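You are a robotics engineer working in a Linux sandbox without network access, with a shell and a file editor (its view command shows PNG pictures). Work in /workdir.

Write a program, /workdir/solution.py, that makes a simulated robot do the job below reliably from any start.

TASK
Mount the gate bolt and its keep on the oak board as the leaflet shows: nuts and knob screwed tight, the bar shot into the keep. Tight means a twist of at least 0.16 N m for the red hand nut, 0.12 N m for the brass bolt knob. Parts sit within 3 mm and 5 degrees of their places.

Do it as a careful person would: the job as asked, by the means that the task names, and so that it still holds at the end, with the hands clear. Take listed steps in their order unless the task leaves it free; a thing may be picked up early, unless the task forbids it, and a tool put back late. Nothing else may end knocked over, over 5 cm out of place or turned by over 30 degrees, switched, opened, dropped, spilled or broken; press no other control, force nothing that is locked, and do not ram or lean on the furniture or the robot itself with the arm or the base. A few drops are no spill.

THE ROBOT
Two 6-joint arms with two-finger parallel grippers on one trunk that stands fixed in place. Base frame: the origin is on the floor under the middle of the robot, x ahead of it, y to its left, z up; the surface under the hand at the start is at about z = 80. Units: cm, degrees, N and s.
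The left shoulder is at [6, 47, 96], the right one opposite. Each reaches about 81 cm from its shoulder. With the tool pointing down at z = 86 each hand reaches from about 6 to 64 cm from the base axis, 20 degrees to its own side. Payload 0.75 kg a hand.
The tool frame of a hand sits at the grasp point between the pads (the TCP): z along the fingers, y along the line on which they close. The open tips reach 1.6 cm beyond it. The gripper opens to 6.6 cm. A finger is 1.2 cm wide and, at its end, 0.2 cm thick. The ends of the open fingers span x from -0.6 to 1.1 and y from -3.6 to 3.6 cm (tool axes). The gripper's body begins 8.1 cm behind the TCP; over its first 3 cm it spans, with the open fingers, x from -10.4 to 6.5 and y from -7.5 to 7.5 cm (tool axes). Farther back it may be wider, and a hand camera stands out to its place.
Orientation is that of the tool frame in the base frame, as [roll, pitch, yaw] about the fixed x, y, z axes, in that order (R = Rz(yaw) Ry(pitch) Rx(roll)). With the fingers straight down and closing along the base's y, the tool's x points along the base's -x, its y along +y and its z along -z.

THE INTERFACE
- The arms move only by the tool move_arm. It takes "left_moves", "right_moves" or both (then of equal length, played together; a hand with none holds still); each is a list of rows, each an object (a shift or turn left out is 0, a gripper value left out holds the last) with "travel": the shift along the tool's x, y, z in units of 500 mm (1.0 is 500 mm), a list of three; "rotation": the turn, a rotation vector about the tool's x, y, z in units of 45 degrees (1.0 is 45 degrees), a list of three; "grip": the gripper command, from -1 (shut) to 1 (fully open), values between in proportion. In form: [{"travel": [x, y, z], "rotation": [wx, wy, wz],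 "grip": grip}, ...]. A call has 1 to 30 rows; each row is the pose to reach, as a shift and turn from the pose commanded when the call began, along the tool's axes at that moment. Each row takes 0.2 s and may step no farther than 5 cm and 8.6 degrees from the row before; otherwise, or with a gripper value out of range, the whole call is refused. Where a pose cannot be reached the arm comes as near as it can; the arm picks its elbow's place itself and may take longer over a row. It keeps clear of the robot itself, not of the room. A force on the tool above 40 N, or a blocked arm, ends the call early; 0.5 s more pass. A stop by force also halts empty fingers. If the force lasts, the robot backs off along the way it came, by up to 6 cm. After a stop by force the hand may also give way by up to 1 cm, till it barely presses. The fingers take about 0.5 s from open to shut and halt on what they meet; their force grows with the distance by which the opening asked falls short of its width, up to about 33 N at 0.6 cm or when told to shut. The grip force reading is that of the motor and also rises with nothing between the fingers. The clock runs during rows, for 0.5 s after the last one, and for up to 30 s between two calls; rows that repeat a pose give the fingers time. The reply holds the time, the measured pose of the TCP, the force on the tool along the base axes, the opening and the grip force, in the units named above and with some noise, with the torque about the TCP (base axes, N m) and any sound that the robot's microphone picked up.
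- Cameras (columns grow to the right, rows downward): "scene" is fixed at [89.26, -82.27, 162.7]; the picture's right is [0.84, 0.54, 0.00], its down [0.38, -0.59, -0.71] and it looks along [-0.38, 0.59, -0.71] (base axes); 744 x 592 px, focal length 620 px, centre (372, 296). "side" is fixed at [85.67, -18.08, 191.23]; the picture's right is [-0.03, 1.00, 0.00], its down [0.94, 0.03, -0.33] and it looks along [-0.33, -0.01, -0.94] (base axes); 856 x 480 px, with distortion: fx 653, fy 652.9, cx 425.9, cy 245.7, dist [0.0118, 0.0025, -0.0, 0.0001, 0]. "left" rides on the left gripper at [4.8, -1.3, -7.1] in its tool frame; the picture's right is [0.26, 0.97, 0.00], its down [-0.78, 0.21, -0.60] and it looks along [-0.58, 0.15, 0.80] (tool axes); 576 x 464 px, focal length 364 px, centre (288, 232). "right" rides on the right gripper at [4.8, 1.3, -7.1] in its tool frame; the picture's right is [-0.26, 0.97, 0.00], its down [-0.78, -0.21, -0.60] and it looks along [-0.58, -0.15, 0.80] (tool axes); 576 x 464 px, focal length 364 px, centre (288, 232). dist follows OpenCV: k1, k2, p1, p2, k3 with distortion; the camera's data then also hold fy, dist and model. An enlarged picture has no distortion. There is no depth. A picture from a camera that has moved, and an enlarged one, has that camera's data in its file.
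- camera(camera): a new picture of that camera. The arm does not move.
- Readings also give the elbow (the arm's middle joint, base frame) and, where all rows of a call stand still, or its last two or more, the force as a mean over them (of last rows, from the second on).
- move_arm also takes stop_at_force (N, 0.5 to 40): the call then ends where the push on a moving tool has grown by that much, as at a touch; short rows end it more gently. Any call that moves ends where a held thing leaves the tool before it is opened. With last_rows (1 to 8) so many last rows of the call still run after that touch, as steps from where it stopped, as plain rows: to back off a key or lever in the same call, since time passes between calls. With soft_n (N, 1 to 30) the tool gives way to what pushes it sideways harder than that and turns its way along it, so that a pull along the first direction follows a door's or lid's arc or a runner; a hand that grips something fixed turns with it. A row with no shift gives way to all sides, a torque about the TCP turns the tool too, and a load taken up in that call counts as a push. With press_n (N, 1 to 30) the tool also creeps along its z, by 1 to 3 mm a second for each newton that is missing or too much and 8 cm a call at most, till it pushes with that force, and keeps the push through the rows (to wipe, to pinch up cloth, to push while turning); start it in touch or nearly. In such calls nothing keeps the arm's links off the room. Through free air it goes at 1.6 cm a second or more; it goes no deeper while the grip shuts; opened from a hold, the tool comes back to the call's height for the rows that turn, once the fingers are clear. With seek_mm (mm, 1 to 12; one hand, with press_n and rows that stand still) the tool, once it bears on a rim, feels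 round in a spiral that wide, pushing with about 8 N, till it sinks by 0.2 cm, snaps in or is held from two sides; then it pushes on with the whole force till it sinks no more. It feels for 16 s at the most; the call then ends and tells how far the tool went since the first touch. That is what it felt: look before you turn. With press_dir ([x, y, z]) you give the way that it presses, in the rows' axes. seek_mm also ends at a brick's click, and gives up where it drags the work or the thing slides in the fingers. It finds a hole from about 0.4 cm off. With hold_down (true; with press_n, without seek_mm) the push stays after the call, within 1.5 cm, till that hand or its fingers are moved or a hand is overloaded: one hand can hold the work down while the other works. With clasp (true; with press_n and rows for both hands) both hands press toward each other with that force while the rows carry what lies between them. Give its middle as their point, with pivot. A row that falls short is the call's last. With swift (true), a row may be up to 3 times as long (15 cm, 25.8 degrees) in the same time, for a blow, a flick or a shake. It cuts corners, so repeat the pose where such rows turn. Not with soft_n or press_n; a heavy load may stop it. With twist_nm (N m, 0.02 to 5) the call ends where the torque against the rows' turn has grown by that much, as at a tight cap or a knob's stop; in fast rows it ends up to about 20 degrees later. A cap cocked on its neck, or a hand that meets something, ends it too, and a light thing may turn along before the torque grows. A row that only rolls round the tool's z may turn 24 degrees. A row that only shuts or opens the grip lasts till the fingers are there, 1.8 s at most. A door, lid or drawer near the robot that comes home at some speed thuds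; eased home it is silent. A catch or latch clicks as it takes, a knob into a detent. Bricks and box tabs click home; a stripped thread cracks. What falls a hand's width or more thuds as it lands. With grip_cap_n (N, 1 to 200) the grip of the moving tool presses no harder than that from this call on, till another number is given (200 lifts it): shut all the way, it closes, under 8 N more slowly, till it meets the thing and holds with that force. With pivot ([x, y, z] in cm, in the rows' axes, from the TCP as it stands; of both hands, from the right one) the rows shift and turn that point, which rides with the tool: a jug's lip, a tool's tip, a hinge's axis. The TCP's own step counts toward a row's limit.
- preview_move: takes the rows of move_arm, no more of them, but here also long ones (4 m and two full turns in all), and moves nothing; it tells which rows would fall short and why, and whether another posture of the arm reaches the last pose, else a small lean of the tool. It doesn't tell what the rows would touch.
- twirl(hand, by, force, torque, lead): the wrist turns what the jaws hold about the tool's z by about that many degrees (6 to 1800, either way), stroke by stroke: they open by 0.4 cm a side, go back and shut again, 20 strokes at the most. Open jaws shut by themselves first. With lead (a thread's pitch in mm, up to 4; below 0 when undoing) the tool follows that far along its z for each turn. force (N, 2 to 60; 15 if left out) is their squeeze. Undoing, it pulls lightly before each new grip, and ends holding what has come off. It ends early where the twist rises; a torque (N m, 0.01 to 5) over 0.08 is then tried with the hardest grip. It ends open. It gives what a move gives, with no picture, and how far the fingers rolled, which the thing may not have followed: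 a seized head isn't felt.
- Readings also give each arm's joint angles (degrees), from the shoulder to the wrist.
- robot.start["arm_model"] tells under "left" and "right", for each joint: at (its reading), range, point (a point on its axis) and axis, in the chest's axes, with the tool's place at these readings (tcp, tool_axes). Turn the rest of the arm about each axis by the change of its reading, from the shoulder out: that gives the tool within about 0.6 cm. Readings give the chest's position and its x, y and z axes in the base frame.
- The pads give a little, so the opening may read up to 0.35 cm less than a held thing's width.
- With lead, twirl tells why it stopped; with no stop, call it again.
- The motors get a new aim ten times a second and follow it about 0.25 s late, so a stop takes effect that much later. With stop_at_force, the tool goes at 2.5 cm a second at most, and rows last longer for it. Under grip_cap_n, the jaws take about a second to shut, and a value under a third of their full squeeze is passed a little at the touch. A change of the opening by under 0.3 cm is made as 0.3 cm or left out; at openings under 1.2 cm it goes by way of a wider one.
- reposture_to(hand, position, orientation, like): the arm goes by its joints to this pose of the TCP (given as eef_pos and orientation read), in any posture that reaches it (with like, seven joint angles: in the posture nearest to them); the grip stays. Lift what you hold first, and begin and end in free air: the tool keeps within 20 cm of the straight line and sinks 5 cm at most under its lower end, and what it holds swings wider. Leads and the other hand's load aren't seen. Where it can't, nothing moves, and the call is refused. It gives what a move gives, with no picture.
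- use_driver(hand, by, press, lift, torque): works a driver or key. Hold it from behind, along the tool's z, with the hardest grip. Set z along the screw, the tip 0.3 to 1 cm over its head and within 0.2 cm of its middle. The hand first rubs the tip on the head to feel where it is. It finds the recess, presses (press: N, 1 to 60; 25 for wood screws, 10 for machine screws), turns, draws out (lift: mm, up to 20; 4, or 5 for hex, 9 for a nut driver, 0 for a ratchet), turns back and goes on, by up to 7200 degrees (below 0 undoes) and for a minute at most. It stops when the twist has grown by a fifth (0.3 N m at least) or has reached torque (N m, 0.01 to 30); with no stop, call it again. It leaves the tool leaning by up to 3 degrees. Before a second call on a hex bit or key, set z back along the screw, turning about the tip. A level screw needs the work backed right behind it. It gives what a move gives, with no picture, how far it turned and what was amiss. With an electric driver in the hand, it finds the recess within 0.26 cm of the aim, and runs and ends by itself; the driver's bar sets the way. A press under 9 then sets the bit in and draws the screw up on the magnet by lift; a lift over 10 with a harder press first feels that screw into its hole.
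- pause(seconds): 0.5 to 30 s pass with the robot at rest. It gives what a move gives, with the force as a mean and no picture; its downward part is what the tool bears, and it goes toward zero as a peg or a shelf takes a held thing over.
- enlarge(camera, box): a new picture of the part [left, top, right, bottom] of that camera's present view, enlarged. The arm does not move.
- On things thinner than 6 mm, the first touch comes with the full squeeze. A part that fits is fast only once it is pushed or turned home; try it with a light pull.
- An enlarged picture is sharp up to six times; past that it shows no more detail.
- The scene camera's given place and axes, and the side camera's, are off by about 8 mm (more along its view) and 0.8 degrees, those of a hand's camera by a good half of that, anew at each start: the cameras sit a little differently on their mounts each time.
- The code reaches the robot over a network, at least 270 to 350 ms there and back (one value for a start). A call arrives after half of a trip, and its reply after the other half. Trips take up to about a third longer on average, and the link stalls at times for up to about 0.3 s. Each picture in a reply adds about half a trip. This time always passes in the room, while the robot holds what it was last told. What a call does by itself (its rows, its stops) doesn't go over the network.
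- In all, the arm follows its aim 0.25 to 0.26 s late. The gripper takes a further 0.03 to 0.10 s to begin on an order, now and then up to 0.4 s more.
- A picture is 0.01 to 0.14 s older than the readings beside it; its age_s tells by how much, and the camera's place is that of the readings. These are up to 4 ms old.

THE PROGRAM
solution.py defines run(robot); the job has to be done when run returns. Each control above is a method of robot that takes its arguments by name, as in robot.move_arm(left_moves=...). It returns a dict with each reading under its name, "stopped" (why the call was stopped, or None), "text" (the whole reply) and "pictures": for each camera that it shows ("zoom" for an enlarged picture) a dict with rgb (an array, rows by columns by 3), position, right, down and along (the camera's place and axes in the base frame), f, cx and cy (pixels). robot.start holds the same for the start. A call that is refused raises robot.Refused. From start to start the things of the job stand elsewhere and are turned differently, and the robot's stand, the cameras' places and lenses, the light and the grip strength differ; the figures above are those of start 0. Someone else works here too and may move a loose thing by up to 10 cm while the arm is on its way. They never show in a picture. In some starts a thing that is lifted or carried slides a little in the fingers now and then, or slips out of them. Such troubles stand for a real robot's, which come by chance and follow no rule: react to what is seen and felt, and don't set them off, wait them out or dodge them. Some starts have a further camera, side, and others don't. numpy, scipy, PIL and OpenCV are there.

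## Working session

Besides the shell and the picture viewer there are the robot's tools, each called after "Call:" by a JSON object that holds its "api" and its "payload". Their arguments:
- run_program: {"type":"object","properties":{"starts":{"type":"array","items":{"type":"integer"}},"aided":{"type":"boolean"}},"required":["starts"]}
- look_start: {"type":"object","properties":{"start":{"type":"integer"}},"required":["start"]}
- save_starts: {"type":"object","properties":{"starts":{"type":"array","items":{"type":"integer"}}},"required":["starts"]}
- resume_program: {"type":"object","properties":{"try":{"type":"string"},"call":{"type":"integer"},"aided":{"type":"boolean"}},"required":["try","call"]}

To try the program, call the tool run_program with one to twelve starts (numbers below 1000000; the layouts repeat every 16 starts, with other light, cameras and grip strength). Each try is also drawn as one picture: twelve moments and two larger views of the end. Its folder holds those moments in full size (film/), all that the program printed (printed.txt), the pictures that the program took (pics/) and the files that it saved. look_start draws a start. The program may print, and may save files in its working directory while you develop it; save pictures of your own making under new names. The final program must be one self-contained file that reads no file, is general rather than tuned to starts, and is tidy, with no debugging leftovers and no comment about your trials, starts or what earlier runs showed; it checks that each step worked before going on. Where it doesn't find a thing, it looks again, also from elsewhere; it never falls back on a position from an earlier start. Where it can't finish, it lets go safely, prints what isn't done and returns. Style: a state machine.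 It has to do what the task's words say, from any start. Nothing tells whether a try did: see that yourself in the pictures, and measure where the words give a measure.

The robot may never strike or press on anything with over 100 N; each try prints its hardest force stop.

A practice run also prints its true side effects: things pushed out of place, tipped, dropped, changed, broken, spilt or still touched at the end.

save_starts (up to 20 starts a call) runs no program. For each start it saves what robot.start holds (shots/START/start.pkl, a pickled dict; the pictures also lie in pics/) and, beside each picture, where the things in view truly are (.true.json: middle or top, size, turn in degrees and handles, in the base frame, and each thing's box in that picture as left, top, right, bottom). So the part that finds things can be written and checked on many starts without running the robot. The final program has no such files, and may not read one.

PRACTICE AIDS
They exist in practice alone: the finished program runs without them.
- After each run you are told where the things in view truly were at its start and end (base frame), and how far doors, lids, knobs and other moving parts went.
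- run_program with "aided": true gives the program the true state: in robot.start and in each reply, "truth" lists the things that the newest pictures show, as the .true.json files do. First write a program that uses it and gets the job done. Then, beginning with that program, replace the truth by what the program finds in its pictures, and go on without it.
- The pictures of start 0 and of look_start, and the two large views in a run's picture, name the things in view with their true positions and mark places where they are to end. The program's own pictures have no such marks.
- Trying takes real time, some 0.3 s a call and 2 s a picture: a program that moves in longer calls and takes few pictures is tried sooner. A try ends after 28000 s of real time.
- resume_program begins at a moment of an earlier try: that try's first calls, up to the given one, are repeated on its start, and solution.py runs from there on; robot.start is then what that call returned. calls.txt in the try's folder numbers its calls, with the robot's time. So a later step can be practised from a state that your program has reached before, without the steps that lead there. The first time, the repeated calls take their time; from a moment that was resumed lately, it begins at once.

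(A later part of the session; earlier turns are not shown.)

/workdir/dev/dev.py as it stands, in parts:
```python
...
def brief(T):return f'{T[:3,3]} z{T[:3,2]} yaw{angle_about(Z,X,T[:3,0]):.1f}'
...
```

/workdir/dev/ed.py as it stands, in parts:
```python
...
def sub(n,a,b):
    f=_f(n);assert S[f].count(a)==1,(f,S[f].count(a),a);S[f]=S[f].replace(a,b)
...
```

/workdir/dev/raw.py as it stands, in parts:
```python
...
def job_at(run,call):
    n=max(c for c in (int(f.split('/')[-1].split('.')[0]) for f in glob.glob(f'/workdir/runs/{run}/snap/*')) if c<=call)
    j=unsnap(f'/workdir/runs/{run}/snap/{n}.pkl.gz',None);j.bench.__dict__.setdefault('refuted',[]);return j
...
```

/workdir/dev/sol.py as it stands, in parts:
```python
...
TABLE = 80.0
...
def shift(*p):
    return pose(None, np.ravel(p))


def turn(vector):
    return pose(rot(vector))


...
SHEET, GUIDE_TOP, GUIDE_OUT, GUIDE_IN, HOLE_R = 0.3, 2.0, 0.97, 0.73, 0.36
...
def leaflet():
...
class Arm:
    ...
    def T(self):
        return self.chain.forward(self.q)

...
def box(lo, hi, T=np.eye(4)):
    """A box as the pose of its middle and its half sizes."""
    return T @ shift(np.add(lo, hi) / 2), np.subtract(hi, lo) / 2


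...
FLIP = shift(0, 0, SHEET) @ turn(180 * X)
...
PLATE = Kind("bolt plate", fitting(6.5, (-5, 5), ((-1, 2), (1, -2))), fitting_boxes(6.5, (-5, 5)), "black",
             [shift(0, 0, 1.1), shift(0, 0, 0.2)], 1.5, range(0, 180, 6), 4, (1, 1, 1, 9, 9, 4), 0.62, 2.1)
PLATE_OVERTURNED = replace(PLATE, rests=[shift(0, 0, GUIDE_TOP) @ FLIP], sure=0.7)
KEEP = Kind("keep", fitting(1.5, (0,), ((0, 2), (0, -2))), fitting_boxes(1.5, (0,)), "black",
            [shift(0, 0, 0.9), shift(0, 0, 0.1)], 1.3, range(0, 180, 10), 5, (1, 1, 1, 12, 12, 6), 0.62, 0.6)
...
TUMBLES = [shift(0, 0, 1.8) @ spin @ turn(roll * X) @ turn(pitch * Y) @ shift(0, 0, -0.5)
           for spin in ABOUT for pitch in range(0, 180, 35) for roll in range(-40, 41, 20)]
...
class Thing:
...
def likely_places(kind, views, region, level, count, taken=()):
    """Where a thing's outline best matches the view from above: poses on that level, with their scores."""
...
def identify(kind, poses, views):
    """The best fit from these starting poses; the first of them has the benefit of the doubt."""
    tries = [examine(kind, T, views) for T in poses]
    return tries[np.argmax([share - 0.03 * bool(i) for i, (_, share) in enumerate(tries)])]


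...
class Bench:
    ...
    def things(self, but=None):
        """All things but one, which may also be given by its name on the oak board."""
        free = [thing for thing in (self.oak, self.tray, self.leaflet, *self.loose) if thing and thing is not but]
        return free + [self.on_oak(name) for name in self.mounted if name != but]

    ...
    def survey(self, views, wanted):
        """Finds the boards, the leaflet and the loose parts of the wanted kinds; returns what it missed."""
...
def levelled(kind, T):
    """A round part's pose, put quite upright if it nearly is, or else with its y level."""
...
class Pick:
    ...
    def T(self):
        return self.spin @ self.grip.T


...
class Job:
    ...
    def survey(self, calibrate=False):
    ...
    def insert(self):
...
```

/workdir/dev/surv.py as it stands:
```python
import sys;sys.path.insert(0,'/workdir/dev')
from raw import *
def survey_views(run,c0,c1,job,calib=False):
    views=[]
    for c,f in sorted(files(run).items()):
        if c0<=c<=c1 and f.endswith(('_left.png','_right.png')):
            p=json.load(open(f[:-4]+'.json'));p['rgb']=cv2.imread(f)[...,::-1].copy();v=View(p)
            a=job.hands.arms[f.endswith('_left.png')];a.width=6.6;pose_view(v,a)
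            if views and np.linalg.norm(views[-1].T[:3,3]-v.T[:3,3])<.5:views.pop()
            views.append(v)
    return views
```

```bash
cd /workdir; python dev/ed.py <<'E'
sub(60,'''def alike(kind, T, known):''','''def settled(kind, T):
    """The pose in which a part comes to rest when it is let go at T. On its edge, the keep tips onto its guide."""
    if kind is KEEP and abs(T[2, 0]) > 0.98:
        down = -np.sign(T[2, 0])
        return T @ shift(1.5 * down * X) @ turn(16 * down * Y) @ shift(-1.5 * down * X)
    return levelled(kind, T)


def alike(kind, T, known):''')
sub(70,'Thing(arm.held.kind, levelled(arm.held.kind, arm.load))','Thing(arm.held.kind, settled(arm.held.kind, arm.load))')
sub(50,'''PLATE_OVERTURNED = replace(PLATE, rests=[shift(0, 0, GUIDE_TOP) @ FLIP], sure=0.7)
''','''PLATE_TUMBLED = replace(PLATE, rests=tumbles((-16, 0, 16), range(0, 360, 36)), sigma=(1, 1, 1, 15, 9, 5))
''')
sub(50,'''TUMBLES = [shift(0, 0, 1.8) @ spin @ turn(roll * X) @ turn(pitch * Y) @ shift(0, 0, -0.5)
           for spin in ABOUT for pitch in range(0, 180, 35) for roll in range(-40, 41, 20)]
KEEP_TUMBLED = replace(KEEP, rests=KEEP.rests + TUMBLES, sigma=(1, 1, 1, 15, 15, 15), sure=0.57)
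''','''KEEP_TUMBLED = replace(KEEP, rests=tumbles(range(-175, 176, 35), range(-40, 41, 20)), sigma=(1, 1, 1, 15, 15, 15),
                       sure=0.57)
''')
sub(50,'''ABOUT = [np.eye(4), turn(180 * Z)]
''','''def tumbles(pitches, rolls):
    """Poses in which the plate or the keep may lie after a fall, the level one first."""
    return [shift(0, 0, 0.9)] + [shift(0, 0, 1.8) @ turn(roll * X) @ turn(pitch * Y) @ shift(0, 0, -0.5)
                                 for pitch in pitches for roll in rolls]


ABOUT = [np.eye(4), turn(180 * Z)]
''')
sub(50,'PLATE: [PLATE_OVERTURNED]}','PLATE: [PLATE_TUMBLED]}')
E
python dev/lint.py; cat > /tmp/k2.py <<'E'
import sys,time;sys.path.insert(0,'/workdir/dev')
from surv import *
for run,c0,c1 in(('047_start85',119,161),('047_start85',209,249),('048_start81',123,164),('048_start92',146,188),('048_start91',123,164)):
    job=job_at(run,c1);b=job.bench;old=[brief(t.T) for t in b.loose if t.kind is KEEP]
    views=survey_views(run,c0,c1,job);b.loose=[]
    t=time.time();b.survey(views,[KEEP]);print(run,old,[brief(th.T) for th in b.loose],round(time.time()-t))
    # false finds of a tumbled plate where none lies
    region=(b.front-3,-50),(70,54)
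    taken=[p for t in b.things() if t.kind.colour=='black' for p in t.boxes]+[box((0,-99,0),(b.front,99,1)),*b.oak.boxes,*b.leaflet.boxes]
    print('   plate:',[round(float(identify(PLATE_TUMBLED,[p@r for r in PLATE_TUMBLED.rests],views)[1]),2) for p,_ in likely_places(PLATE_TUMBLED,views,region,TABLE,4,taken)])
for T in(turn(90*Y),turn(-90*Y)@turn(40*X)@np.eye(4),turn(30*Z)@turn(-90*Y)):print(brief(settled(KEEP,T)))
E
python /tmp/k2.py; sed -n 1,20p dev/sol.py; cat dev/src/40_calib.py | grep -n '"""\|#'
```

```text
edited
047_start85 [] ['[ 42.07 -17.57  81.92] z[ 0.39 -0.81 -0.43] yaw-94.0'] 35
   plate: [0.52, 0.45, 0.46, 0.33]
047_start85 [] ['[ 41.95 -17.51  81.98] z[ 0.38 -0.81 -0.45] yaw-90.9'] 35
   plate: [0.51, 0.48, 0.44, 0.36]
048_start81 ['[ 40.58 -13.7   81.33] z[ 0.53  0.81 -0.26] yaw-123.5'] ['[ 40.59 -13.67  81.39] z[ 0.53  0.81 -0.25] yaw-119.1'] 51
   plate: [0.49, 0.25, 0.47, 0.37]
048_start92 ['[44.94  1.74 82.08] z[-0.02 -0.02 -1.  ] yaw-89.9'] ['[44.62  1.82 82.5 ] z[-0.04 -0.02 -1.  ] yaw-90.4'] 34
   plate: [0.26, 0.58, 0.25, 0.33]
048_start91 ['[50.37 -4.67 81.44] z[ 0.59 -0.76 -0.27] yaw130.3'] ['[50.34 -4.72 81.5 ] z[ 0.59 -0.76 -0.27] yaw-49.6'] 35
   plate: [0.48, 0.46, 0.31, 0.39]
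[ 0.41  0.   -0.06] z[ 0.96  0.   -0.28] yaw180.0
[-0.32 -0.27 -0.06] z[-0.74 -0.62 -0.28] yaw-140.0
[-0.36 -0.21 -0.06] z[-0.83 -0.48 -0.28] yaw-150.0
"""Mounts the gate bolt on the oak board: plate and keep, three hand nuts, the bar and its knob.

The parts are found, and followed in the fingers, by fitting their edges to the cameras' pictures. The state machine
is the class Job at the end. Any step whose check fails clears the hands, surveys the bench anew and goes on from
what it then sees. On the oak board, x runs along the bar towards the keep and z is up from the board's top.
"""
import contextlib
import functools
import itertools
from dataclasses import dataclass, replace
from enum import Enum, auto

import cv2
import numpy as np
from scipy.linalg import block_diag
from scipy.spatial.transform import Rotation

TABLE = 80.0
X, Y, Z = np.eye(3)

3:# ---------------------------------------------------------------- calibration
6:    """Finds where the camera sits on the hand, from the fingers at three openings."""
27:    """The picture laid onto a grid of points, and which of them it shows."""
33:    """Spots on the table seen in two pictures: the two pictures' numbers and the two rays."""
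58:OFFSETS, PLAY = np.array([0.7, 1.0, 1.0, 2.5, 2.5, 2.0]), np.array([0.1, 0.15, 0.15, 0.3, 0.3, 0.3])  # degrees
62:    """Finds the joints' offsets that bring all pictures of the table into agreement. spread is the covariance of
63:    the offsets as known so far; returns what it then is, and on how many matches the less supported arm rests."""
```

```bash
cd /workdir; cp solution.py dev/wrapper_drop.py; cp dev/sol.py solution.py; cp dev/sol.py dev/solution_049.py; rm -rf dev/src_049; cp -r dev/src dev/src_049; python dev/lint.py; python -c "import solution"; grep -n "open(\|pickle\|import os\|truth" solution.py; df -h /workdir | tail -1
```

```text
/dev/vda        252G   12G   70G  14% /
```

Call:
{"api": "run_program", "payload": {"starts": [112,113,114,115,116,117,118,119,120,121]}}

```text
start 112: the program ran to its end; ended at 2660 s after 1228 calls; force stops 0; side effects: none; picture: runs/049_start112/film.png
truly, at the start (base frame, cm): bolt plate middle [40.2, 26.5, 82.7], turned -90.0 degrees; bolt keep middle [30.4, 26.0, 81.9], turned 18.0 degrees; square steel bar middle [50.3, 22.1, 80.6], turned -74.0 degrees; red hand nut middle [32.4, 15.9, 82.3], turned 136.0 degrees; red hand nut middle [37.8, -1.9, 81.4], turned -179.0 degrees; red hand nut middle [43.6, 11.9, 82.3], turned 64.0 degrees; brass bolt knob middle [50.4, 9.4, 81.2], turned 22.0 degrees; oak sample board middle [40.0, -15.0, 82.4], turned -90.0 degrees; gate bolt parts board middle [37.2, 17.5, 80.9], turned -90.0 degrees; twenty-two millimetre spanner middle [53.8, -3.9, 80.4], turned -88.0 degrees; blue padlock shackle middle [62.5, 22.5, 80.6], slid to 0.95 (shut 0.0, open 0.9)
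truly, at the end (base frame, cm): bolt plate middle [40.2, -12.9, 84.6], turned 89.0 degrees; bolt keep middle [39.9, -21.6, 84.6], turned -91.0 degrees; square steel bar middle [40.1, -14.9, 84.5], turned 88.0 degrees; red hand nut middle [38.1, -13.8, 85.3], turned 133.0 degrees; red hand nut middle [42.1, -11.9, 85.3], turned 97.0 degrees; red hand nut middle [37.8, -21.5, 85.3], turned -141.0 degrees; brass bolt knob middle [40.1, -14.9, 86.9], turned 53.0 degrees; gate bolt leaflet middle [37.7, -52.7, 93.3], turned -93.0 degrees; gate bolt parts board middle [37.2, 17.5, 80.9], turned -90.0 degrees; oak sample board middle [40.0, -14.9, 82.4], turned -92.0 degrees
truly, parts that move: blue padlock shackle slides from 0 (shut) to 9 (open) mm: 9.5 at the start, 9.5 to 9.5 on the way, 9.5 at the end; small padlock shackle slides from 0 (shut) to 8 (open) mm: 8 at the start, 8 to 8 on the way, 8 at the end; big padlock shackle slides from 0 (shut) to 11 (open) mm: 10.5 at the start, 10.5 to 10.5 on the way, 10.5 at the end; vice jaw slides from 0 (shut) to 80 (open) mm: -0 at the start, -0 to -0 on the way, -0 at the end; vice screw bar turns from 0 (shut) to 200 (open) degrees: -0 at the start, -0 to -0 on the way, -0 at the end; green padlock shackle slides from 0 (shut) to 8 (open) mm: 8 at the start, 8 to 8 on the way, 8 at the end
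bolt plate, pick: the right arm stopped in row 6 (right hand): the held thing left the tool; the commanded pose is now the measured one
bolt plate: done
keep: done
nut 1: done
nut 2: done
nut 3, pick: the nut is not where it was
nut 3: done
bar, insert: the left arm cannot reach that far
bar: done
knob, hand_over: the left arm stopped in row 13 (left hand): the held thing left the tool; the commanded pose is now the measured one
knob: done

start 113: the program ran to its end; ended at 2155 s after 1068 calls; force stops 0; side effects: none; picture: runs/049_start113/film.png
truly, at the start (base frame, cm): bolt plate middle [36.4, 18.7, 82.7], turned -153.0 degrees; bolt keep middle [41.5, -8.7, 81.5], turned 2.0 degrees; square steel bar middle [27.0, 12.5, 82.3], turned -90.0 degrees; red hand nut middle [32.4, 4.6, 82.3], turned 17.0 degrees; red hand nut middle [20.4, -3.4, 81.4], turned 113.0 degrees; red hand nut middle [29.7, -4.8, 82.3], turned -20.0 degrees; brass bolt knob middle [27.0, -15.6, 81.2], turned -15.0 degrees; oak sample board middle [35.0, -25.0, 82.4], turned -90.0 degrees; twenty-two millimetre spanner middle [48.8, -13.9, 80.4], turned -88.0 degrees; gate bolt parts board middle [32.0, 5.5, 80.9], turned -90.0 degrees; twenty-four millimetre spanner middle [49.6, -41.5, 80.5], turned 91.0 degrees; small padlock shackle middle [64.6, -23.2, 85.2], slid to 0.8 (shut 0.0, open 0.8); small padlock middle [64.6, -23.2, 81.6], turned 145.0 degrees; blue padlock shackle middle [57.5, 12.5, 80.6], slid to 0.95 (shut 0.0, open 0.9); seventeen millimetre spanner middle [72.1, -14.3, 80.3], turned -109.0 degrees; gate bolt leaflet middle [32.4, -63.2, 93.3], turned -93.0 degrees
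truly, at the end (base frame, cm): bolt plate middle [34.6, -22.9, 84.6], turned 86.0 degrees; bolt keep middle [34.0, -31.5, 84.6], turned -94.0 degrees; square steel bar middle [34.4, -24.9, 84.5], turned 86.0 degrees; red hand nut middle [31.9, -31.4, 85.3], turned -118.0 degrees; red hand nut middle [32.5, -23.7, 85.3], turned -71.0 degrees; red hand nut middle [36.6, -22.0, 85.3], turned 108.0 degrees; brass bolt knob middle [34.4, -24.9, 86.9], turned 111.0 degrees; oak sample board middle [34.4, -24.8, 82.4], turned -94.0 degrees; gate bolt parts board middle [32.0, 5.5, 80.9], turned -90.0 degrees; gate bolt leaflet middle [32.4, -63.2, 93.3], turned -93.0 degrees
truly, parts that move: small padlock shackle slides from 0 (shut) to 8 (open) mm: 8 at the start, 8 to 8 on the way, 8 at the end; blue padlock shackle slides from 0 (shut) to 9 (open) mm: 9.5 at the start, 9.5 to 9.5 on the way, 9.5 at the end; vice jaw slides from 0 (shut) to 80 (open) mm: -0 at the start, -0 to -0 on the way, -0 at the end; vice screw bar turns from 0 (shut) to 200 (open) degrees: -0 at the start, -0 to -0 on the way, -0 at the end; big padlock shackle slides from 0 (shut) to 11 (open) mm: 10.5 at the start, 10.5 to 10.5 on the way, 10.5 at the end
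bolt plate: done
keep: done
nut 1: done
nut 2: done
nut 3: done
bar: done
knob, pick: the knob is not where it was
knob: done

start 114: the program ran to its end; ended at 1956 s after 922 calls; force stops 0; side effects: none; picture: runs/049_start114/film.png
truly, at the start (base frame, cm): bolt plate middle [52.7, 29.1, 82.0], turned -177.0 degrees; bolt keep middle [41.5, 7.3, 81.9], turned -115.0 degrees; square steel bar middle [35.4, 32.2, 81.5], turned 89.0 degrees; red hand nut middle [47.9, 16.7, 82.3], turned -93.0 degrees; red hand nut middle [41.0, 39.5, 81.4], turned -144.0 degrees; red hand nut middle [30.9, 13.3, 81.4], turned -166.0 degrees; brass bolt knob middle [31.0, 4.9, 81.2], turned -115.0 degrees; oak sample board middle [45.0, -10.0, 82.4], turned -90.0 degrees; gate bolt parts board middle [43.0, 19.4, 80.9], turned -93.0 degrees; twenty-two millimetre spanner middle [58.8, 1.1, 80.4], turned -88.0 degrees
truly, at the end (base frame, cm): bolt plate middle [44.5, -7.1, 84.6], turned 90.0 degrees; bolt keep middle [44.5, -15.8, 84.6], turned 90.0 degrees; square steel bar middle [44.4, -9.2, 84.5], turned -90.0 degrees; red hand nut middle [42.4, -8.1, 85.3], turned 91.0 degrees; red hand nut middle [42.5, -15.8, 85.3], turned 175.0 degrees; red hand nut middle [46.4, -6.0, 85.3], turned 93.0 degrees; brass bolt knob middle [44.4, -9.2, 86.9], turned -39.0 degrees; gate bolt leaflet middle [44.3, -47.1, 93.3], turned -90.0 degrees
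truly, parts that move: small padlock shackle slides from 0 (shut) to 8 (open) mm: 8 at the start, 8 to 8 on the way, 8 at the end; big padlock shackle slides from 0 (shut) to 11 (open) mm: 10.5 at the start, 10.5 to 10.5 on the way, 10.5 at the end; blue padlock shackle slides from 0 (shut) to 9 (open) mm: 9.5 at the start, 9.5 to 9.5 on the way, 9.5 at the end; vice jaw slides from 0 (shut) to 80 (open) mm: -0 at the start, -0 to -0 on the way, -0 at the end; vice screw bar turns from 0 (shut) to 200 (open) degrees: -0 at the start, -0 to -0 on the way, -0 at the end
bolt plate: done
keep, pick: the keep is not where it was
keep: done
nut 1: done
nut 2: done
nut 3: done
bar: done
knob: done

start 115: the program ran to its end; ended at 2422 s after 1111 calls; force stops 0; side effects: none; picture: runs/049_start115/film.png
truly, at the start (base frame, cm): bolt plate middle [45.1, 22.9, 81.9], turned -162.0 degrees; bolt keep middle [46.7, -11.3, 81.6], turned 84.0 degrees; square steel bar middle [32.0, 12.5, 82.3], turned -90.0 degrees; red hand nut middle [42.0, 3.0, 82.3], turned -90.0 degrees; red hand nut middle [60.4, -14.6, 81.4], turned 97.0 degrees; red hand nut middle [27.5, 23.9, 81.4], turned -14.0 degrees; brass bolt knob middle [47.5, 7.1, 81.2], turned -119.0 degrees; gate bolt parts board middle [37.0, 5.5, 80.9], turned -90.0 degrees; oak sample board middle [40.0, -25.0, 82.4], turned -90.0 degrees; twenty-two millimetre spanner middle [53.8, -13.9, 80.4], turned -88.0 degrees; blue padlock shackle middle [62.5, 12.5, 80.6], slid to 0.95 (shut 0.0, open 0.9); blue padlock middle [66.3, 14.2, 80.9], turned -65.0 degrees; small padlock shackle middle [69.6, -23.2, 85.2], slid to 0.8 (shut 0.0, open 0.8); twenty-four millimetre spanner middle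 [54.6, -41.5, 80.5], turned 91.0 degrees; blue padlock key middle [68.2, 15.1, 80.9], turned -65.0 degrees; small padlock middle [69.6, -23.2, 81.6], turned 145.0 degrees
truly, at the end (base frame, cm): bolt plate middle [39.9, -21.7, 84.6], turned 91.0 degrees; bolt keep middle [40.0, -30.4, 84.6], turned -89.0 degrees; square steel bar middle [39.9, -23.7, 84.5], turned 91.0 degrees; red hand nut middle [41.8, -20.6, 85.3], turned 56.0 degrees; red hand nut middle [38.0, -30.4, 85.3], turned -120.0 degrees; red hand nut middle [37.8, -22.7, 85.3], turned -28.0 degrees; brass bolt knob middle [39.9, -23.7, 86.9], turned -58.0 degrees; oak sample board middle [39.9, -23.7, 82.4], turned -89.0 degrees
truly, parts that move: blue padlock shackle slides from 0 (shut) to 9 (open) mm: 9.5 at the start, 9.5 to 9.5 on the way, 9.5 at the end; small padlock shackle slides from 0 (shut) to 8 (open) mm: 8 at the start, 8 to 8 on the way, 8 at the end; vice jaw slides from 0 (shut) to 80 (open) mm: -0 at the start, -0 to -0 on the way, -0 at the end; vice screw bar turns from 0 (shut) to 200 (open) degrees: -0 at the start, -0 to -0 on the way, -0 at the end; green padlock shackle slides from 0 (shut) to 8 (open) mm: 8 at the start, 8 to 8 on the way, 8 at the end; big padlock shackle slides from 0 (shut) to 11 (open) mm: 10.5 at the start, 10.5 to 10.5 on the way, 10.5 at the end
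bolt plate: done
keep: done
nut 1: done
nut 2: done
nut 3, seat: the oak board is not where it was
nut 3, pick: the right hand closed to 2.1 cm, not on 1.3 cm
nut 3, pick: the right hand closed to 2.0 cm, not on 1.3 cm
nut 3: done
bar: done
knob: done

start 116: the program ran to its end; ended at 2162 s after 1016 calls; force stops 0; side effects: gb knob on the floor; picture: runs/049_start116/film.png
truly, at the start (base frame, cm): bolt plate middle [54.4, 12.5, 81.5], turned -111.0 degrees; bolt keep middle [54.6, -18.8, 81.0], turned -85.0 degrees; square steel bar middle [30.4, 9.0, 80.6], turned 94.0 degrees; red hand nut middle [45.2, -1.3, 82.3], turned -47.0 degrees; red hand nut middle [31.2, -7.7, 81.4], turned 12.0 degrees; red hand nut middle [53.8, -0.7, 81.4], turned 85.0 degrees; brass bolt knob middle [32.3, -13.4, 81.2], turned 23.0 degrees; oak sample board middle [45.0, -30.0, 82.4], turned -90.0 degrees; gate bolt parts board middle [42.0, 0.5, 80.9], turned -90.0 degrees; twenty-two millimetre spanner middle [58.8, -18.9, 80.4], turned -88.0 degrees; blue padlock shackle middle [67.5, 7.5, 80.6], slid to 0.95 (shut 0.0, open 0.9); twenty-four millimetre spanner middle [59.6, -46.5, 80.5], turned 91.0 degrees; small padlock shackle middle [74.6, -28.2, 85.2], slid to 0.8 (shut 0.0, open 0.8); blue padlock middle [71.3, 9.2, 80.9], turned -65.0 degrees; small padlock middle [74.6, -28.2, 81.6], turned 145.0 degrees
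truly, at the end (base frame, cm): bolt plate middle [43.4, -28.0, 84.6], turned -91.0 degrees; bolt keep middle [43.3, -36.7, 84.6], turned 89.0 degrees; square steel bar middle [43.4, -29.7, 84.5], turned 89.0 degrees; red hand nut middle [41.3, -29.0, 85.3], turned 56.0 degrees; red hand nut middle [45.4, -27.1, 85.3], turned 119.0 degrees; red hand nut middle [41.2, -36.7, 85.3], turned -106.0 degrees; brass bolt knob middle [20.4, -26.4, 1.0], turned -174.0 degrees; oak sample board middle [43.3, -30.0, 82.4], turned -91.0 degrees
truly, parts that move: blue padlock shackle slides from 0 (shut) to 9 (open) mm: 9.5 at the start, 9.5 to 9.5 on the way, 9.5 at the end; small padlock shackle slides from 0 (shut) to 8 (open) mm: 8 at the start, 8 to 8 on the way, 8 at the end; vice jaw slides from 0 (shut) to 80 (open) mm: -0 at the start, -0 to -0 on the way, -0 at the end; vice screw bar turns from 0 (shut) to 200 (open) degrees: -0 at the start, -0 to -0 on the way, -0 at the end; green padlock shackle slides from 0 (shut) to 8 (open) mm: 8 at the start, 8 to 8 on the way, 8 at the end; big padlock shackle slides from 0 (shut) to 11 (open) mm: 10.5 at the start, 10.5 to 10.5 on the way, 10.5 at the end
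bolt plate: done
keep: done
nut 1: done
nut 2: done
nut 3: done
bar: done
knob, pick: the right arm stopped in row 7 (right hand): the held thing left the tool; the commanded pose is now the measured one
knob, pick: the knob is not where it was
knob, pick: the knob is not where it was
knob, plan: the knob is out of reach
knob, pick: the knob is not where it was
knob, plan: the knob is out of reach
knob, pick: the knob is not where it was
knob, plan: the knob is out of reach
not done: knob

start 117: the program ran to its end; ended at 1916 s after 915 calls; force stops 0; side effects: none; picture: runs/049_start117/film.png
truly, at the start (base frame, cm): bolt plate middle [43.9, 12.3, 82.4], turned 60.0 degrees; bolt keep middle [41.5, -11.0, 81.9], turned 129.0 degrees; square steel bar middle [28.3, 9.3, 81.6], turned -71.0 degrees; red hand nut middle [42.0, -2.0, 82.3], turned -90.0 degrees; red hand nut middle [49.8, -11.5, 81.4], turned -163.0 degrees; red hand nut middle [49.0, -5.1, 81.4], turned -46.0 degrees; brass bolt knob middle [27.5, -20.4, 81.2], turned 170.0 degrees; gate bolt parts board middle [37.0, 0.5, 80.9], turned -90.0 degrees; oak sample board middle [40.0, -30.0, 82.4], turned -90.0 degrees; twenty-two millimetre spanner middle [53.8, -18.9, 80.4], turned -88.0 degrees; blue padlock shackle middle [62.5, 7.5, 80.6], slid to 0.95 (shut 0.0, open 0.9); blue padlock middle [66.3, 9.2, 80.9], turned -65.0 degrees; twenty-four millimetre spanner middle [54.6, -46.5, 80.5], turned 91.0 degrees; small padlock shackle middle [69.6, -28.2, 85.2], slid to 0.8 (shut 0.0, open 0.8); blue padlock key middle [68.2, 10.1, 80.9], turned -65.0 degrees; small padlock middle [69.6, -28.2, 81.6], turned 145.0 degrees
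truly, at the end (base frame, cm): bolt plate middle [38.8, -28.6, 84.6], turned 85.0 degrees; bolt keep middle [38.1, -37.2, 84.6], turned 85.0 degrees; square steel bar middle [38.7, -30.6, 84.5], turned 85.0 degrees; red hand nut middle [36.7, -29.4, 85.3], turned -83.0 degrees; red hand nut middle [40.9, -27.8, 85.3], turned -127.0 degrees; red hand nut middle [36.1, -37.1, 85.3], turned 147.0 degrees; brass bolt knob middle [38.7, -30.6, 86.9], turned 135.0 degrees; oak sample board middle [38.7, -30.6, 82.4], turned -95.0 degrees
truly, parts that move: blue padlock shackle slides from 0 (shut) to 9 (open) mm: 9.5 at the start, 9.5 to 9.5 on the way, 9.5 at the end; small padlock shackle slides from 0 (shut) to 8 (open) mm: 8 at the start, 8 to 8 on the way, 8 at the end; vice jaw slides from 0 (shut) to 80 (open) mm: -0 at the start, -0 to -0 on the way, -0 at the end; vice screw bar turns from 0 (shut) to 200 (open) degrees: -0 at the start, -0 to -0 on the way, -0 at the end; big padlock shackle slides from 0 (shut) to 11 (open) mm: 10.5 at the start, 10.5 to 10.5 on the way, 10.5 at the end
bolt plate: done
keep: done
nut 1: done
nut 2: done
nut 3: done
bar: done
knob: done

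start 118: the program ran to its end; ended at 3846 s after 1836 calls; force stops 0; side effects: none; picture: runs/049_start118/film.png
truly, at the start (base frame, cm): bolt plate middle [46.0, 28.7, 82.4], turned 21.0 degrees; bolt keep middle [34.0, 2.9, 81.9], turned -33.0 degrees; square steel bar middle [35.8, 20.8, 82.3], turned -87.0 degrees; red hand nut middle [40.5, 9.9, 82.3], turned 57.0 degrees; red hand nut middle [59.2, 15.1, 81.4], turned 137.0 degrees; red hand nut middle [53.4, -1.0, 81.4], turned 12.0 degrees; brass bolt knob middle [55.1, 8.6, 81.2], turned 84.0 degrees; oak sample board middle [45.0, -15.0, 82.4], turned -90.0 degrees; gate bolt parts board middle [41.1, 14.1, 80.9], turned -87.0 degrees; twenty-two millimetre spanner middle [58.8, -3.9, 80.4], turned -88.0 degrees
truly, at the end (base frame, cm): bolt plate middle [44.7, -13.7, 84.6], turned 85.0 degrees; bolt keep middle [44.1, -22.4, 84.6], turned 85.0 degrees; square steel bar middle [46.8, 2.7, 83.0], turned -97.0 degrees; red hand nut middle [46.8, -13.0, 85.3], turned -98.0 degrees; red hand nut middle [42.0, -22.3, 85.3], turned 31.0 degrees; red hand nut middle [42.7, -14.6, 85.3], turned -8.0 degrees; brass bolt knob middle [54.9, -14.8, 81.0], turned -95.0 degrees; gate bolt parts board middle [41.1, 14.4, 80.9], turned -87.0 degrees
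truly, parts that move: small padlock shackle slides from 0 (shut) to 8 (open) mm: 8 at the start, 8 to 8 on the way, 8 at the end; blue padlock shackle slides from 0 (shut) to 9 (open) mm: 9.5 at the start, 9.5 to 9.5 on the way, 9.5 at the end; vice jaw slides from 0 (shut) to 80 (open) mm: -0 at the start, -0 to -0 on the way, -0 at the end; vice screw bar turns from 0 (shut) to 200 (open) degrees: -0 at the start, -0 to -0 on the way, -0 at the end; big padlock shackle slides from 0 (shut) to 11 (open) mm: 10.5 at the start, 10.5 to 10.5 on the way, 10.5 at the end
bolt plate: done
keep: done
nut 1: done
nut 2, seat: the right arm stopped in row 22 (right hand): the held thing left the tool; the commanded pose is now the measured one
nut 2: done
nut 3: done
bar, insert: the oak board is not where it was
bar, shoot: the bar is not seen in the guides
bar, plan: the bar is not found
bar, pick: the right arm stopped in row 7 (right hand): the held thing left the tool; the commanded pose is now the measured one
bar, insert: the right arm cannot reach that far
bar: done
knob, seat: the knob has tipped in the fingers
knob, seat: the knob does not go on
knob, recover: the right arm stopped in row 5 (right hand): the held thing left the tool; the commanded pose is now the measured one
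knob, plan: the knob is not found
knob, pick: the knob is not where it was
knob, pick: the knob is not where it was
knob, pick: the knob is not where it was
knob, pick: the knob is not where it was
not done: knob

start 119: the program ran to its end; ended at 2405 s after 1213 calls; force stops 0; side effects: none; picture: runs/049_start119/film.png
truly, at the start (base frame, cm): bolt plate middle [35.0, 29.5, 82.7], turned -90.0 degrees; bolt keep middle [23.6, 8.0, 81.9], turned 7.0 degrees; square steel bar middle [25.2, 35.8, 81.5], turned -109.0 degrees; red hand nut middle [34.6, 17.3, 82.3], turned -102.0 degrees; red hand nut middle [47.6, 30.1, 81.4], turned -139.0 degrees; red hand nut middle [43.7, 23.4, 81.4], turned -146.0 degrees; brass bolt knob middle [22.8, -1.8, 81.2], turned -64.0 degrees; oak sample board middle [35.0, -10.0, 82.4], turned -90.0 degrees; gate bolt parts board middle [32.0, 20.5, 80.9], turned -90.0 degrees; twenty-two millimetre spanner middle [48.8, 1.1, 80.4], turned -88.0 degrees; twenty-four millimetre spanner middle [49.6, -26.5, 80.5], turned 91.0 degrees; small padlock shackle middle [64.6, -8.2, 85.2], slid to 0.8 (shut 0.0, open 0.8); blue padlock shackle middle [57.5, 27.5, 80.6], slid to 0.95 (shut 0.0, open 0.9); small padlock middle [64.6, -8.2, 81.6], turned 145.0 degrees; blue padlock middle [61.3, 29.2, 80.9], turned -65.0 degrees
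truly, at the end (base frame, cm): bolt plate middle [35.4, -8.1, 84.6], turned -92.0 degrees; bolt keep middle [34.9, -16.7, 84.6], turned -93.0 degrees; square steel bar middle [35.3, -10.2, 84.5], turned -93.0 degrees; red hand nut middle [37.4, -7.2, 85.3], turned 81.0 degrees; red hand nut middle [32.9, -16.7, 85.3], turned 0.0 degrees; red hand nut middle [33.3, -9.0, 85.3], turned 20.0 degrees; brass bolt knob middle [35.3, -10.2, 86.9], turned 170.0 degrees; gate bolt leaflet middle [33.5, -49.6, 93.3], turned -95.0 degrees; gate bolt parts board middle [32.0, 20.5, 80.9], turned -90.0 degrees; oak sample board middle [35.3, -10.1, 82.4], turned -93.0 degrees
truly, parts that move: small padlock shackle slides from 0 (shut) to 8 (open) mm: 8 at the start, 8 to 8 on the way, 8 at the end; blue padlock shackle slides from 0 (shut) to 9 (open) mm: 9.5 at the start, 9.5 to 9.5 on the way, 9.5 at the end; big padlock shackle slides from 0 (shut) to 11 (open) mm: 10.5 at the start, 10.5 to 10.5 on the way, 10.5 at the end; vice jaw slides from 0 (shut) to 80 (open) mm: -0 at the start, -0 to -0 on the way, -0 at the end; green padlock shackle slides from 0 (shut) to 8 (open) mm: 8 at the start, 8 to 8 on the way, 8 at the end; hasp turns from 0 (shut) to 175 (open) degrees: 0 at the start, 0 to 0 on the way, 0 at the end
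bolt plate: done
keep: done
nut 1: done
nut 2: done
nut 3, pick: the nut is not where it was
nut 3: done
bar: done
knob: done

start 120: the program ran to its end; ended at 2112 s after 1004 calls; force stops 0; side effects: none; picture: runs/049_start120/film.png
truly, at the start (base frame, cm): bolt plate middle [56.2, 22.5, 82.0], turned 32.0 degrees; bolt keep middle [39.1, -16.7, 81.0], turned 44.0 degrees; square steel bar middle [39.3, 13.7, 81.8], turned 55.0 degrees; red hand nut middle [52.8, 10.3, 82.3], turned -126.0 degrees; red hand nut middle [53.4, -11.6, 81.4], turned -100.0 degrees; red hand nut middle [59.9, -22.8, 81.4], turned -132.0 degrees; brass bolt knob middle [36.5, -1.2, 81.2], turned 115.0 degrees; gate bolt leaflet middle [48.7, -63.9, 93.3], turned -91.0 degrees; gate bolt parts board middle [47.5, 6.3, 80.9], turned -89.0 degrees; wing nut middle [67.0, -77.5, 81.8], turned -90.0 degrees; small lock nut middle [67.0, -69.0, 81.2], turned -90.0 degrees
truly, at the end (base frame, cm): bolt plate middle [50.1, -22.9, 84.6], turned -91.0 degrees; bolt keep middle [49.9, -31.6, 84.6], turned 89.0 degrees; square steel bar middle [50.1, -24.9, 84.5], turned 89.0 degrees; red hand nut middle [48.0, -31.6, 85.3], turned -6.0 degrees; red hand nut middle [52.1, -21.9, 85.3], turned 26.0 degrees; red hand nut middle [48.1, -23.9, 85.3], turned 170.0 degrees; brass bolt knob middle [50.1, -24.9, 86.9], turned 24.0 degrees
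truly, parts that move: blue padlock shackle slides from 0 (shut) to 9 (open) mm: 9.5 at the start, 9.5 to 9.5 on the way, 9.5 at the end; vice jaw slides from 0 (shut) to 80 (open) mm: -0 at the start, -0 to -0 on the way, -0 at the end; vice screw bar turns from 0 (shut) to 200 (open) degrees: -0 at the start, -0 to -0 on the way, -0 at the end; small padlock shackle slides from 0 (shut) to 8 (open) mm: 8 at the start, 8 to 8 on the way, 8 at the end; big padlock shackle slides from 0 (shut) to 11 (open) mm: 10.5 at the start, 10.5 to 10.5 on the way, 10.5 at the end
bolt plate: done
keep: done
nut 1: done
nut 2: done
nut 3: done
bar: done
knob, seat: the knob has tipped in the fingers
knob: done

start 121: the program ran to its end; ended at 1842 s after 858 calls; force stops 0; side effects: none; picture: runs/049_start121/film.png
truly, at the start (base frame, cm): bolt plate middle [44.4, 26.9, 81.6], turned -146.0 degrees; bolt keep middle [26.8, -1.8, 81.7], turned -177.0 degrees; square steel bar middle [21.5, 30.2, 81.2], turned 107.0 degrees; red hand nut middle [26.2, 13.4, 82.3], turned 170.0 degrees; red hand nut middle [54.5, 0.1, 81.4], turned 0.0 degrees; red hand nut middle [33.4, 4.4, 82.3], turned 149.0 degrees; brass bolt knob middle [22.6, 8.2, 81.4], turned 177.0 degrees; oak sample board middle [35.0, -15.0, 82.4], turned -90.0 degrees; twenty-two millimetre spanner middle [48.8, -3.9, 80.4], turned -88.0 degrees; gate bolt parts board middle [32.0, 15.5, 80.9], turned -90.0 degrees; small padlock shackle middle [64.6, -13.2, 85.2], slid to 0.8 (shut 0.0, open 0.8); blue padlock shackle middle [57.5, 22.5, 80.6], slid to 0.95 (shut 0.0, open 0.9); small padlock middle [64.6, -13.2, 81.6], turned 145.0 degrees; blue padlock middle [61.3, 24.2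, 80.9], turned -65.0 degrees; twenty-four millimetre spanner middle [49.6, -31.5, 80.5], turned 91.0 degrees; vice jaw middle [57.0, 62.0, 87.0], slid to -0.0 (shut 0.0, open 8.0)
truly, at the end (base frame, cm): bolt plate middle [34.9, -13.3, 84.6], turned 86.0 degrees; bolt keep middle [34.2, -22.0, 84.6], turned -94.0 degrees; square steel bar middle [34.8, -15.3, 84.5], turned 86.0 degrees; red hand nut middle [32.8, -14.2, 85.3], turned -132.0 degrees; red hand nut middle [32.2, -21.8, 85.3], turned 117.0 degrees; red hand nut middle [36.9, -12.5, 85.3], turned -149.0 degrees; brass bolt knob middle [34.8, -15.3, 86.9], turned -51.0 degrees; gate bolt parts board middle [31.8, 15.5, 80.9], turned -90.0 degrees; gate bolt leaflet middle [33.6, -55.9, 93.3], turned -93.0 degrees; oak sample board middle [34.7, -15.3, 82.4], turned -94.0 degrees
truly, parts that move: small padlock shackle slides from 0 (shut) to 8 (open) mm: 8 at the start, 8 to 8 on the way, 8 at the end; blue padlock shackle slides from 0 (shut) to 9 (open) mm: 9.5 at the start, 9.5 to 9.5 on the way, 9.5 at the end; vice jaw slides from 0 (shut) to 80 (open) mm: -0 at the start, -0 to -0 on the way, -0 at the end; big padlock shackle slides from 0 (shut) to 11 (open) mm: 10.5 at the start, 10.5 to 10.5 on the way, 10.5 at the end
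bolt plate: done
keep: done
nut 1: done
nut 2: done
nut 3: done
bar: done
knob: done
```

```bash
cd /workdir; head -5 runs/049_start118/calls.txt; wc -l runs/049_start118/calls.txt; cat runs/049_start118/printed.txt | head -30; ls runs/049_start118 runs/049_start118/film; awk '{print $NF}' runs/049_start118/calls.txt | sort | uniq -c | sort -rn | head
```

```text
1 3.6 s move_arm
2 6.2 s move_arm
3 8.3 s move_arm
4 8.7 s camera
5 11.8 s move_arm
1836 runs/049_start118/calls.txt
bolt plate: done
keep: done
nut 1: done
nut 2, seat: the right arm stopped in row 22 (right hand): the held thing left the tool; the commanded pose is now the measured one
nut 2: done
nut 3: done
bar, insert: the oak board is not where it was
bar, shoot: the bar is not seen in the guides
bar, plan: the bar is not found
bar, pick: the right arm stopped in row 7 (right hand): the held thing left the tool; the commanded pose is now the measured one
bar, insert: the right arm cannot reach that far
bar: done
knob, seat: the knob has tipped in the fingers
knob, seat: the knob does not go on
knob, recover: the right arm stopped in row 5 (right hand): the held thing left the tool; the commanded pose is now the measured one
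knob, plan: the knob is not found
knob, pick: the knob is not where it was
knob, pick: the knob is not where it was
knob, pick: the knob is not where it was
knob, pick: the knob is not where it was
not done: knob
runs/049_start118:
calls.txt
film
film.png
pics
printed.txt
solution.py

runs/049_start118/film:
00_0s.png
01_78s.png
02_175s.png
03_355s.png
04_669s.png
05_938s.png
06_1281s.png
07_1592s.png
08_2175s.png
09_2987s.png
10_3312s.png
11_3846s.png
   1245 move_arm
    335 camera
    229 enlarge
     27 reposture_to
```

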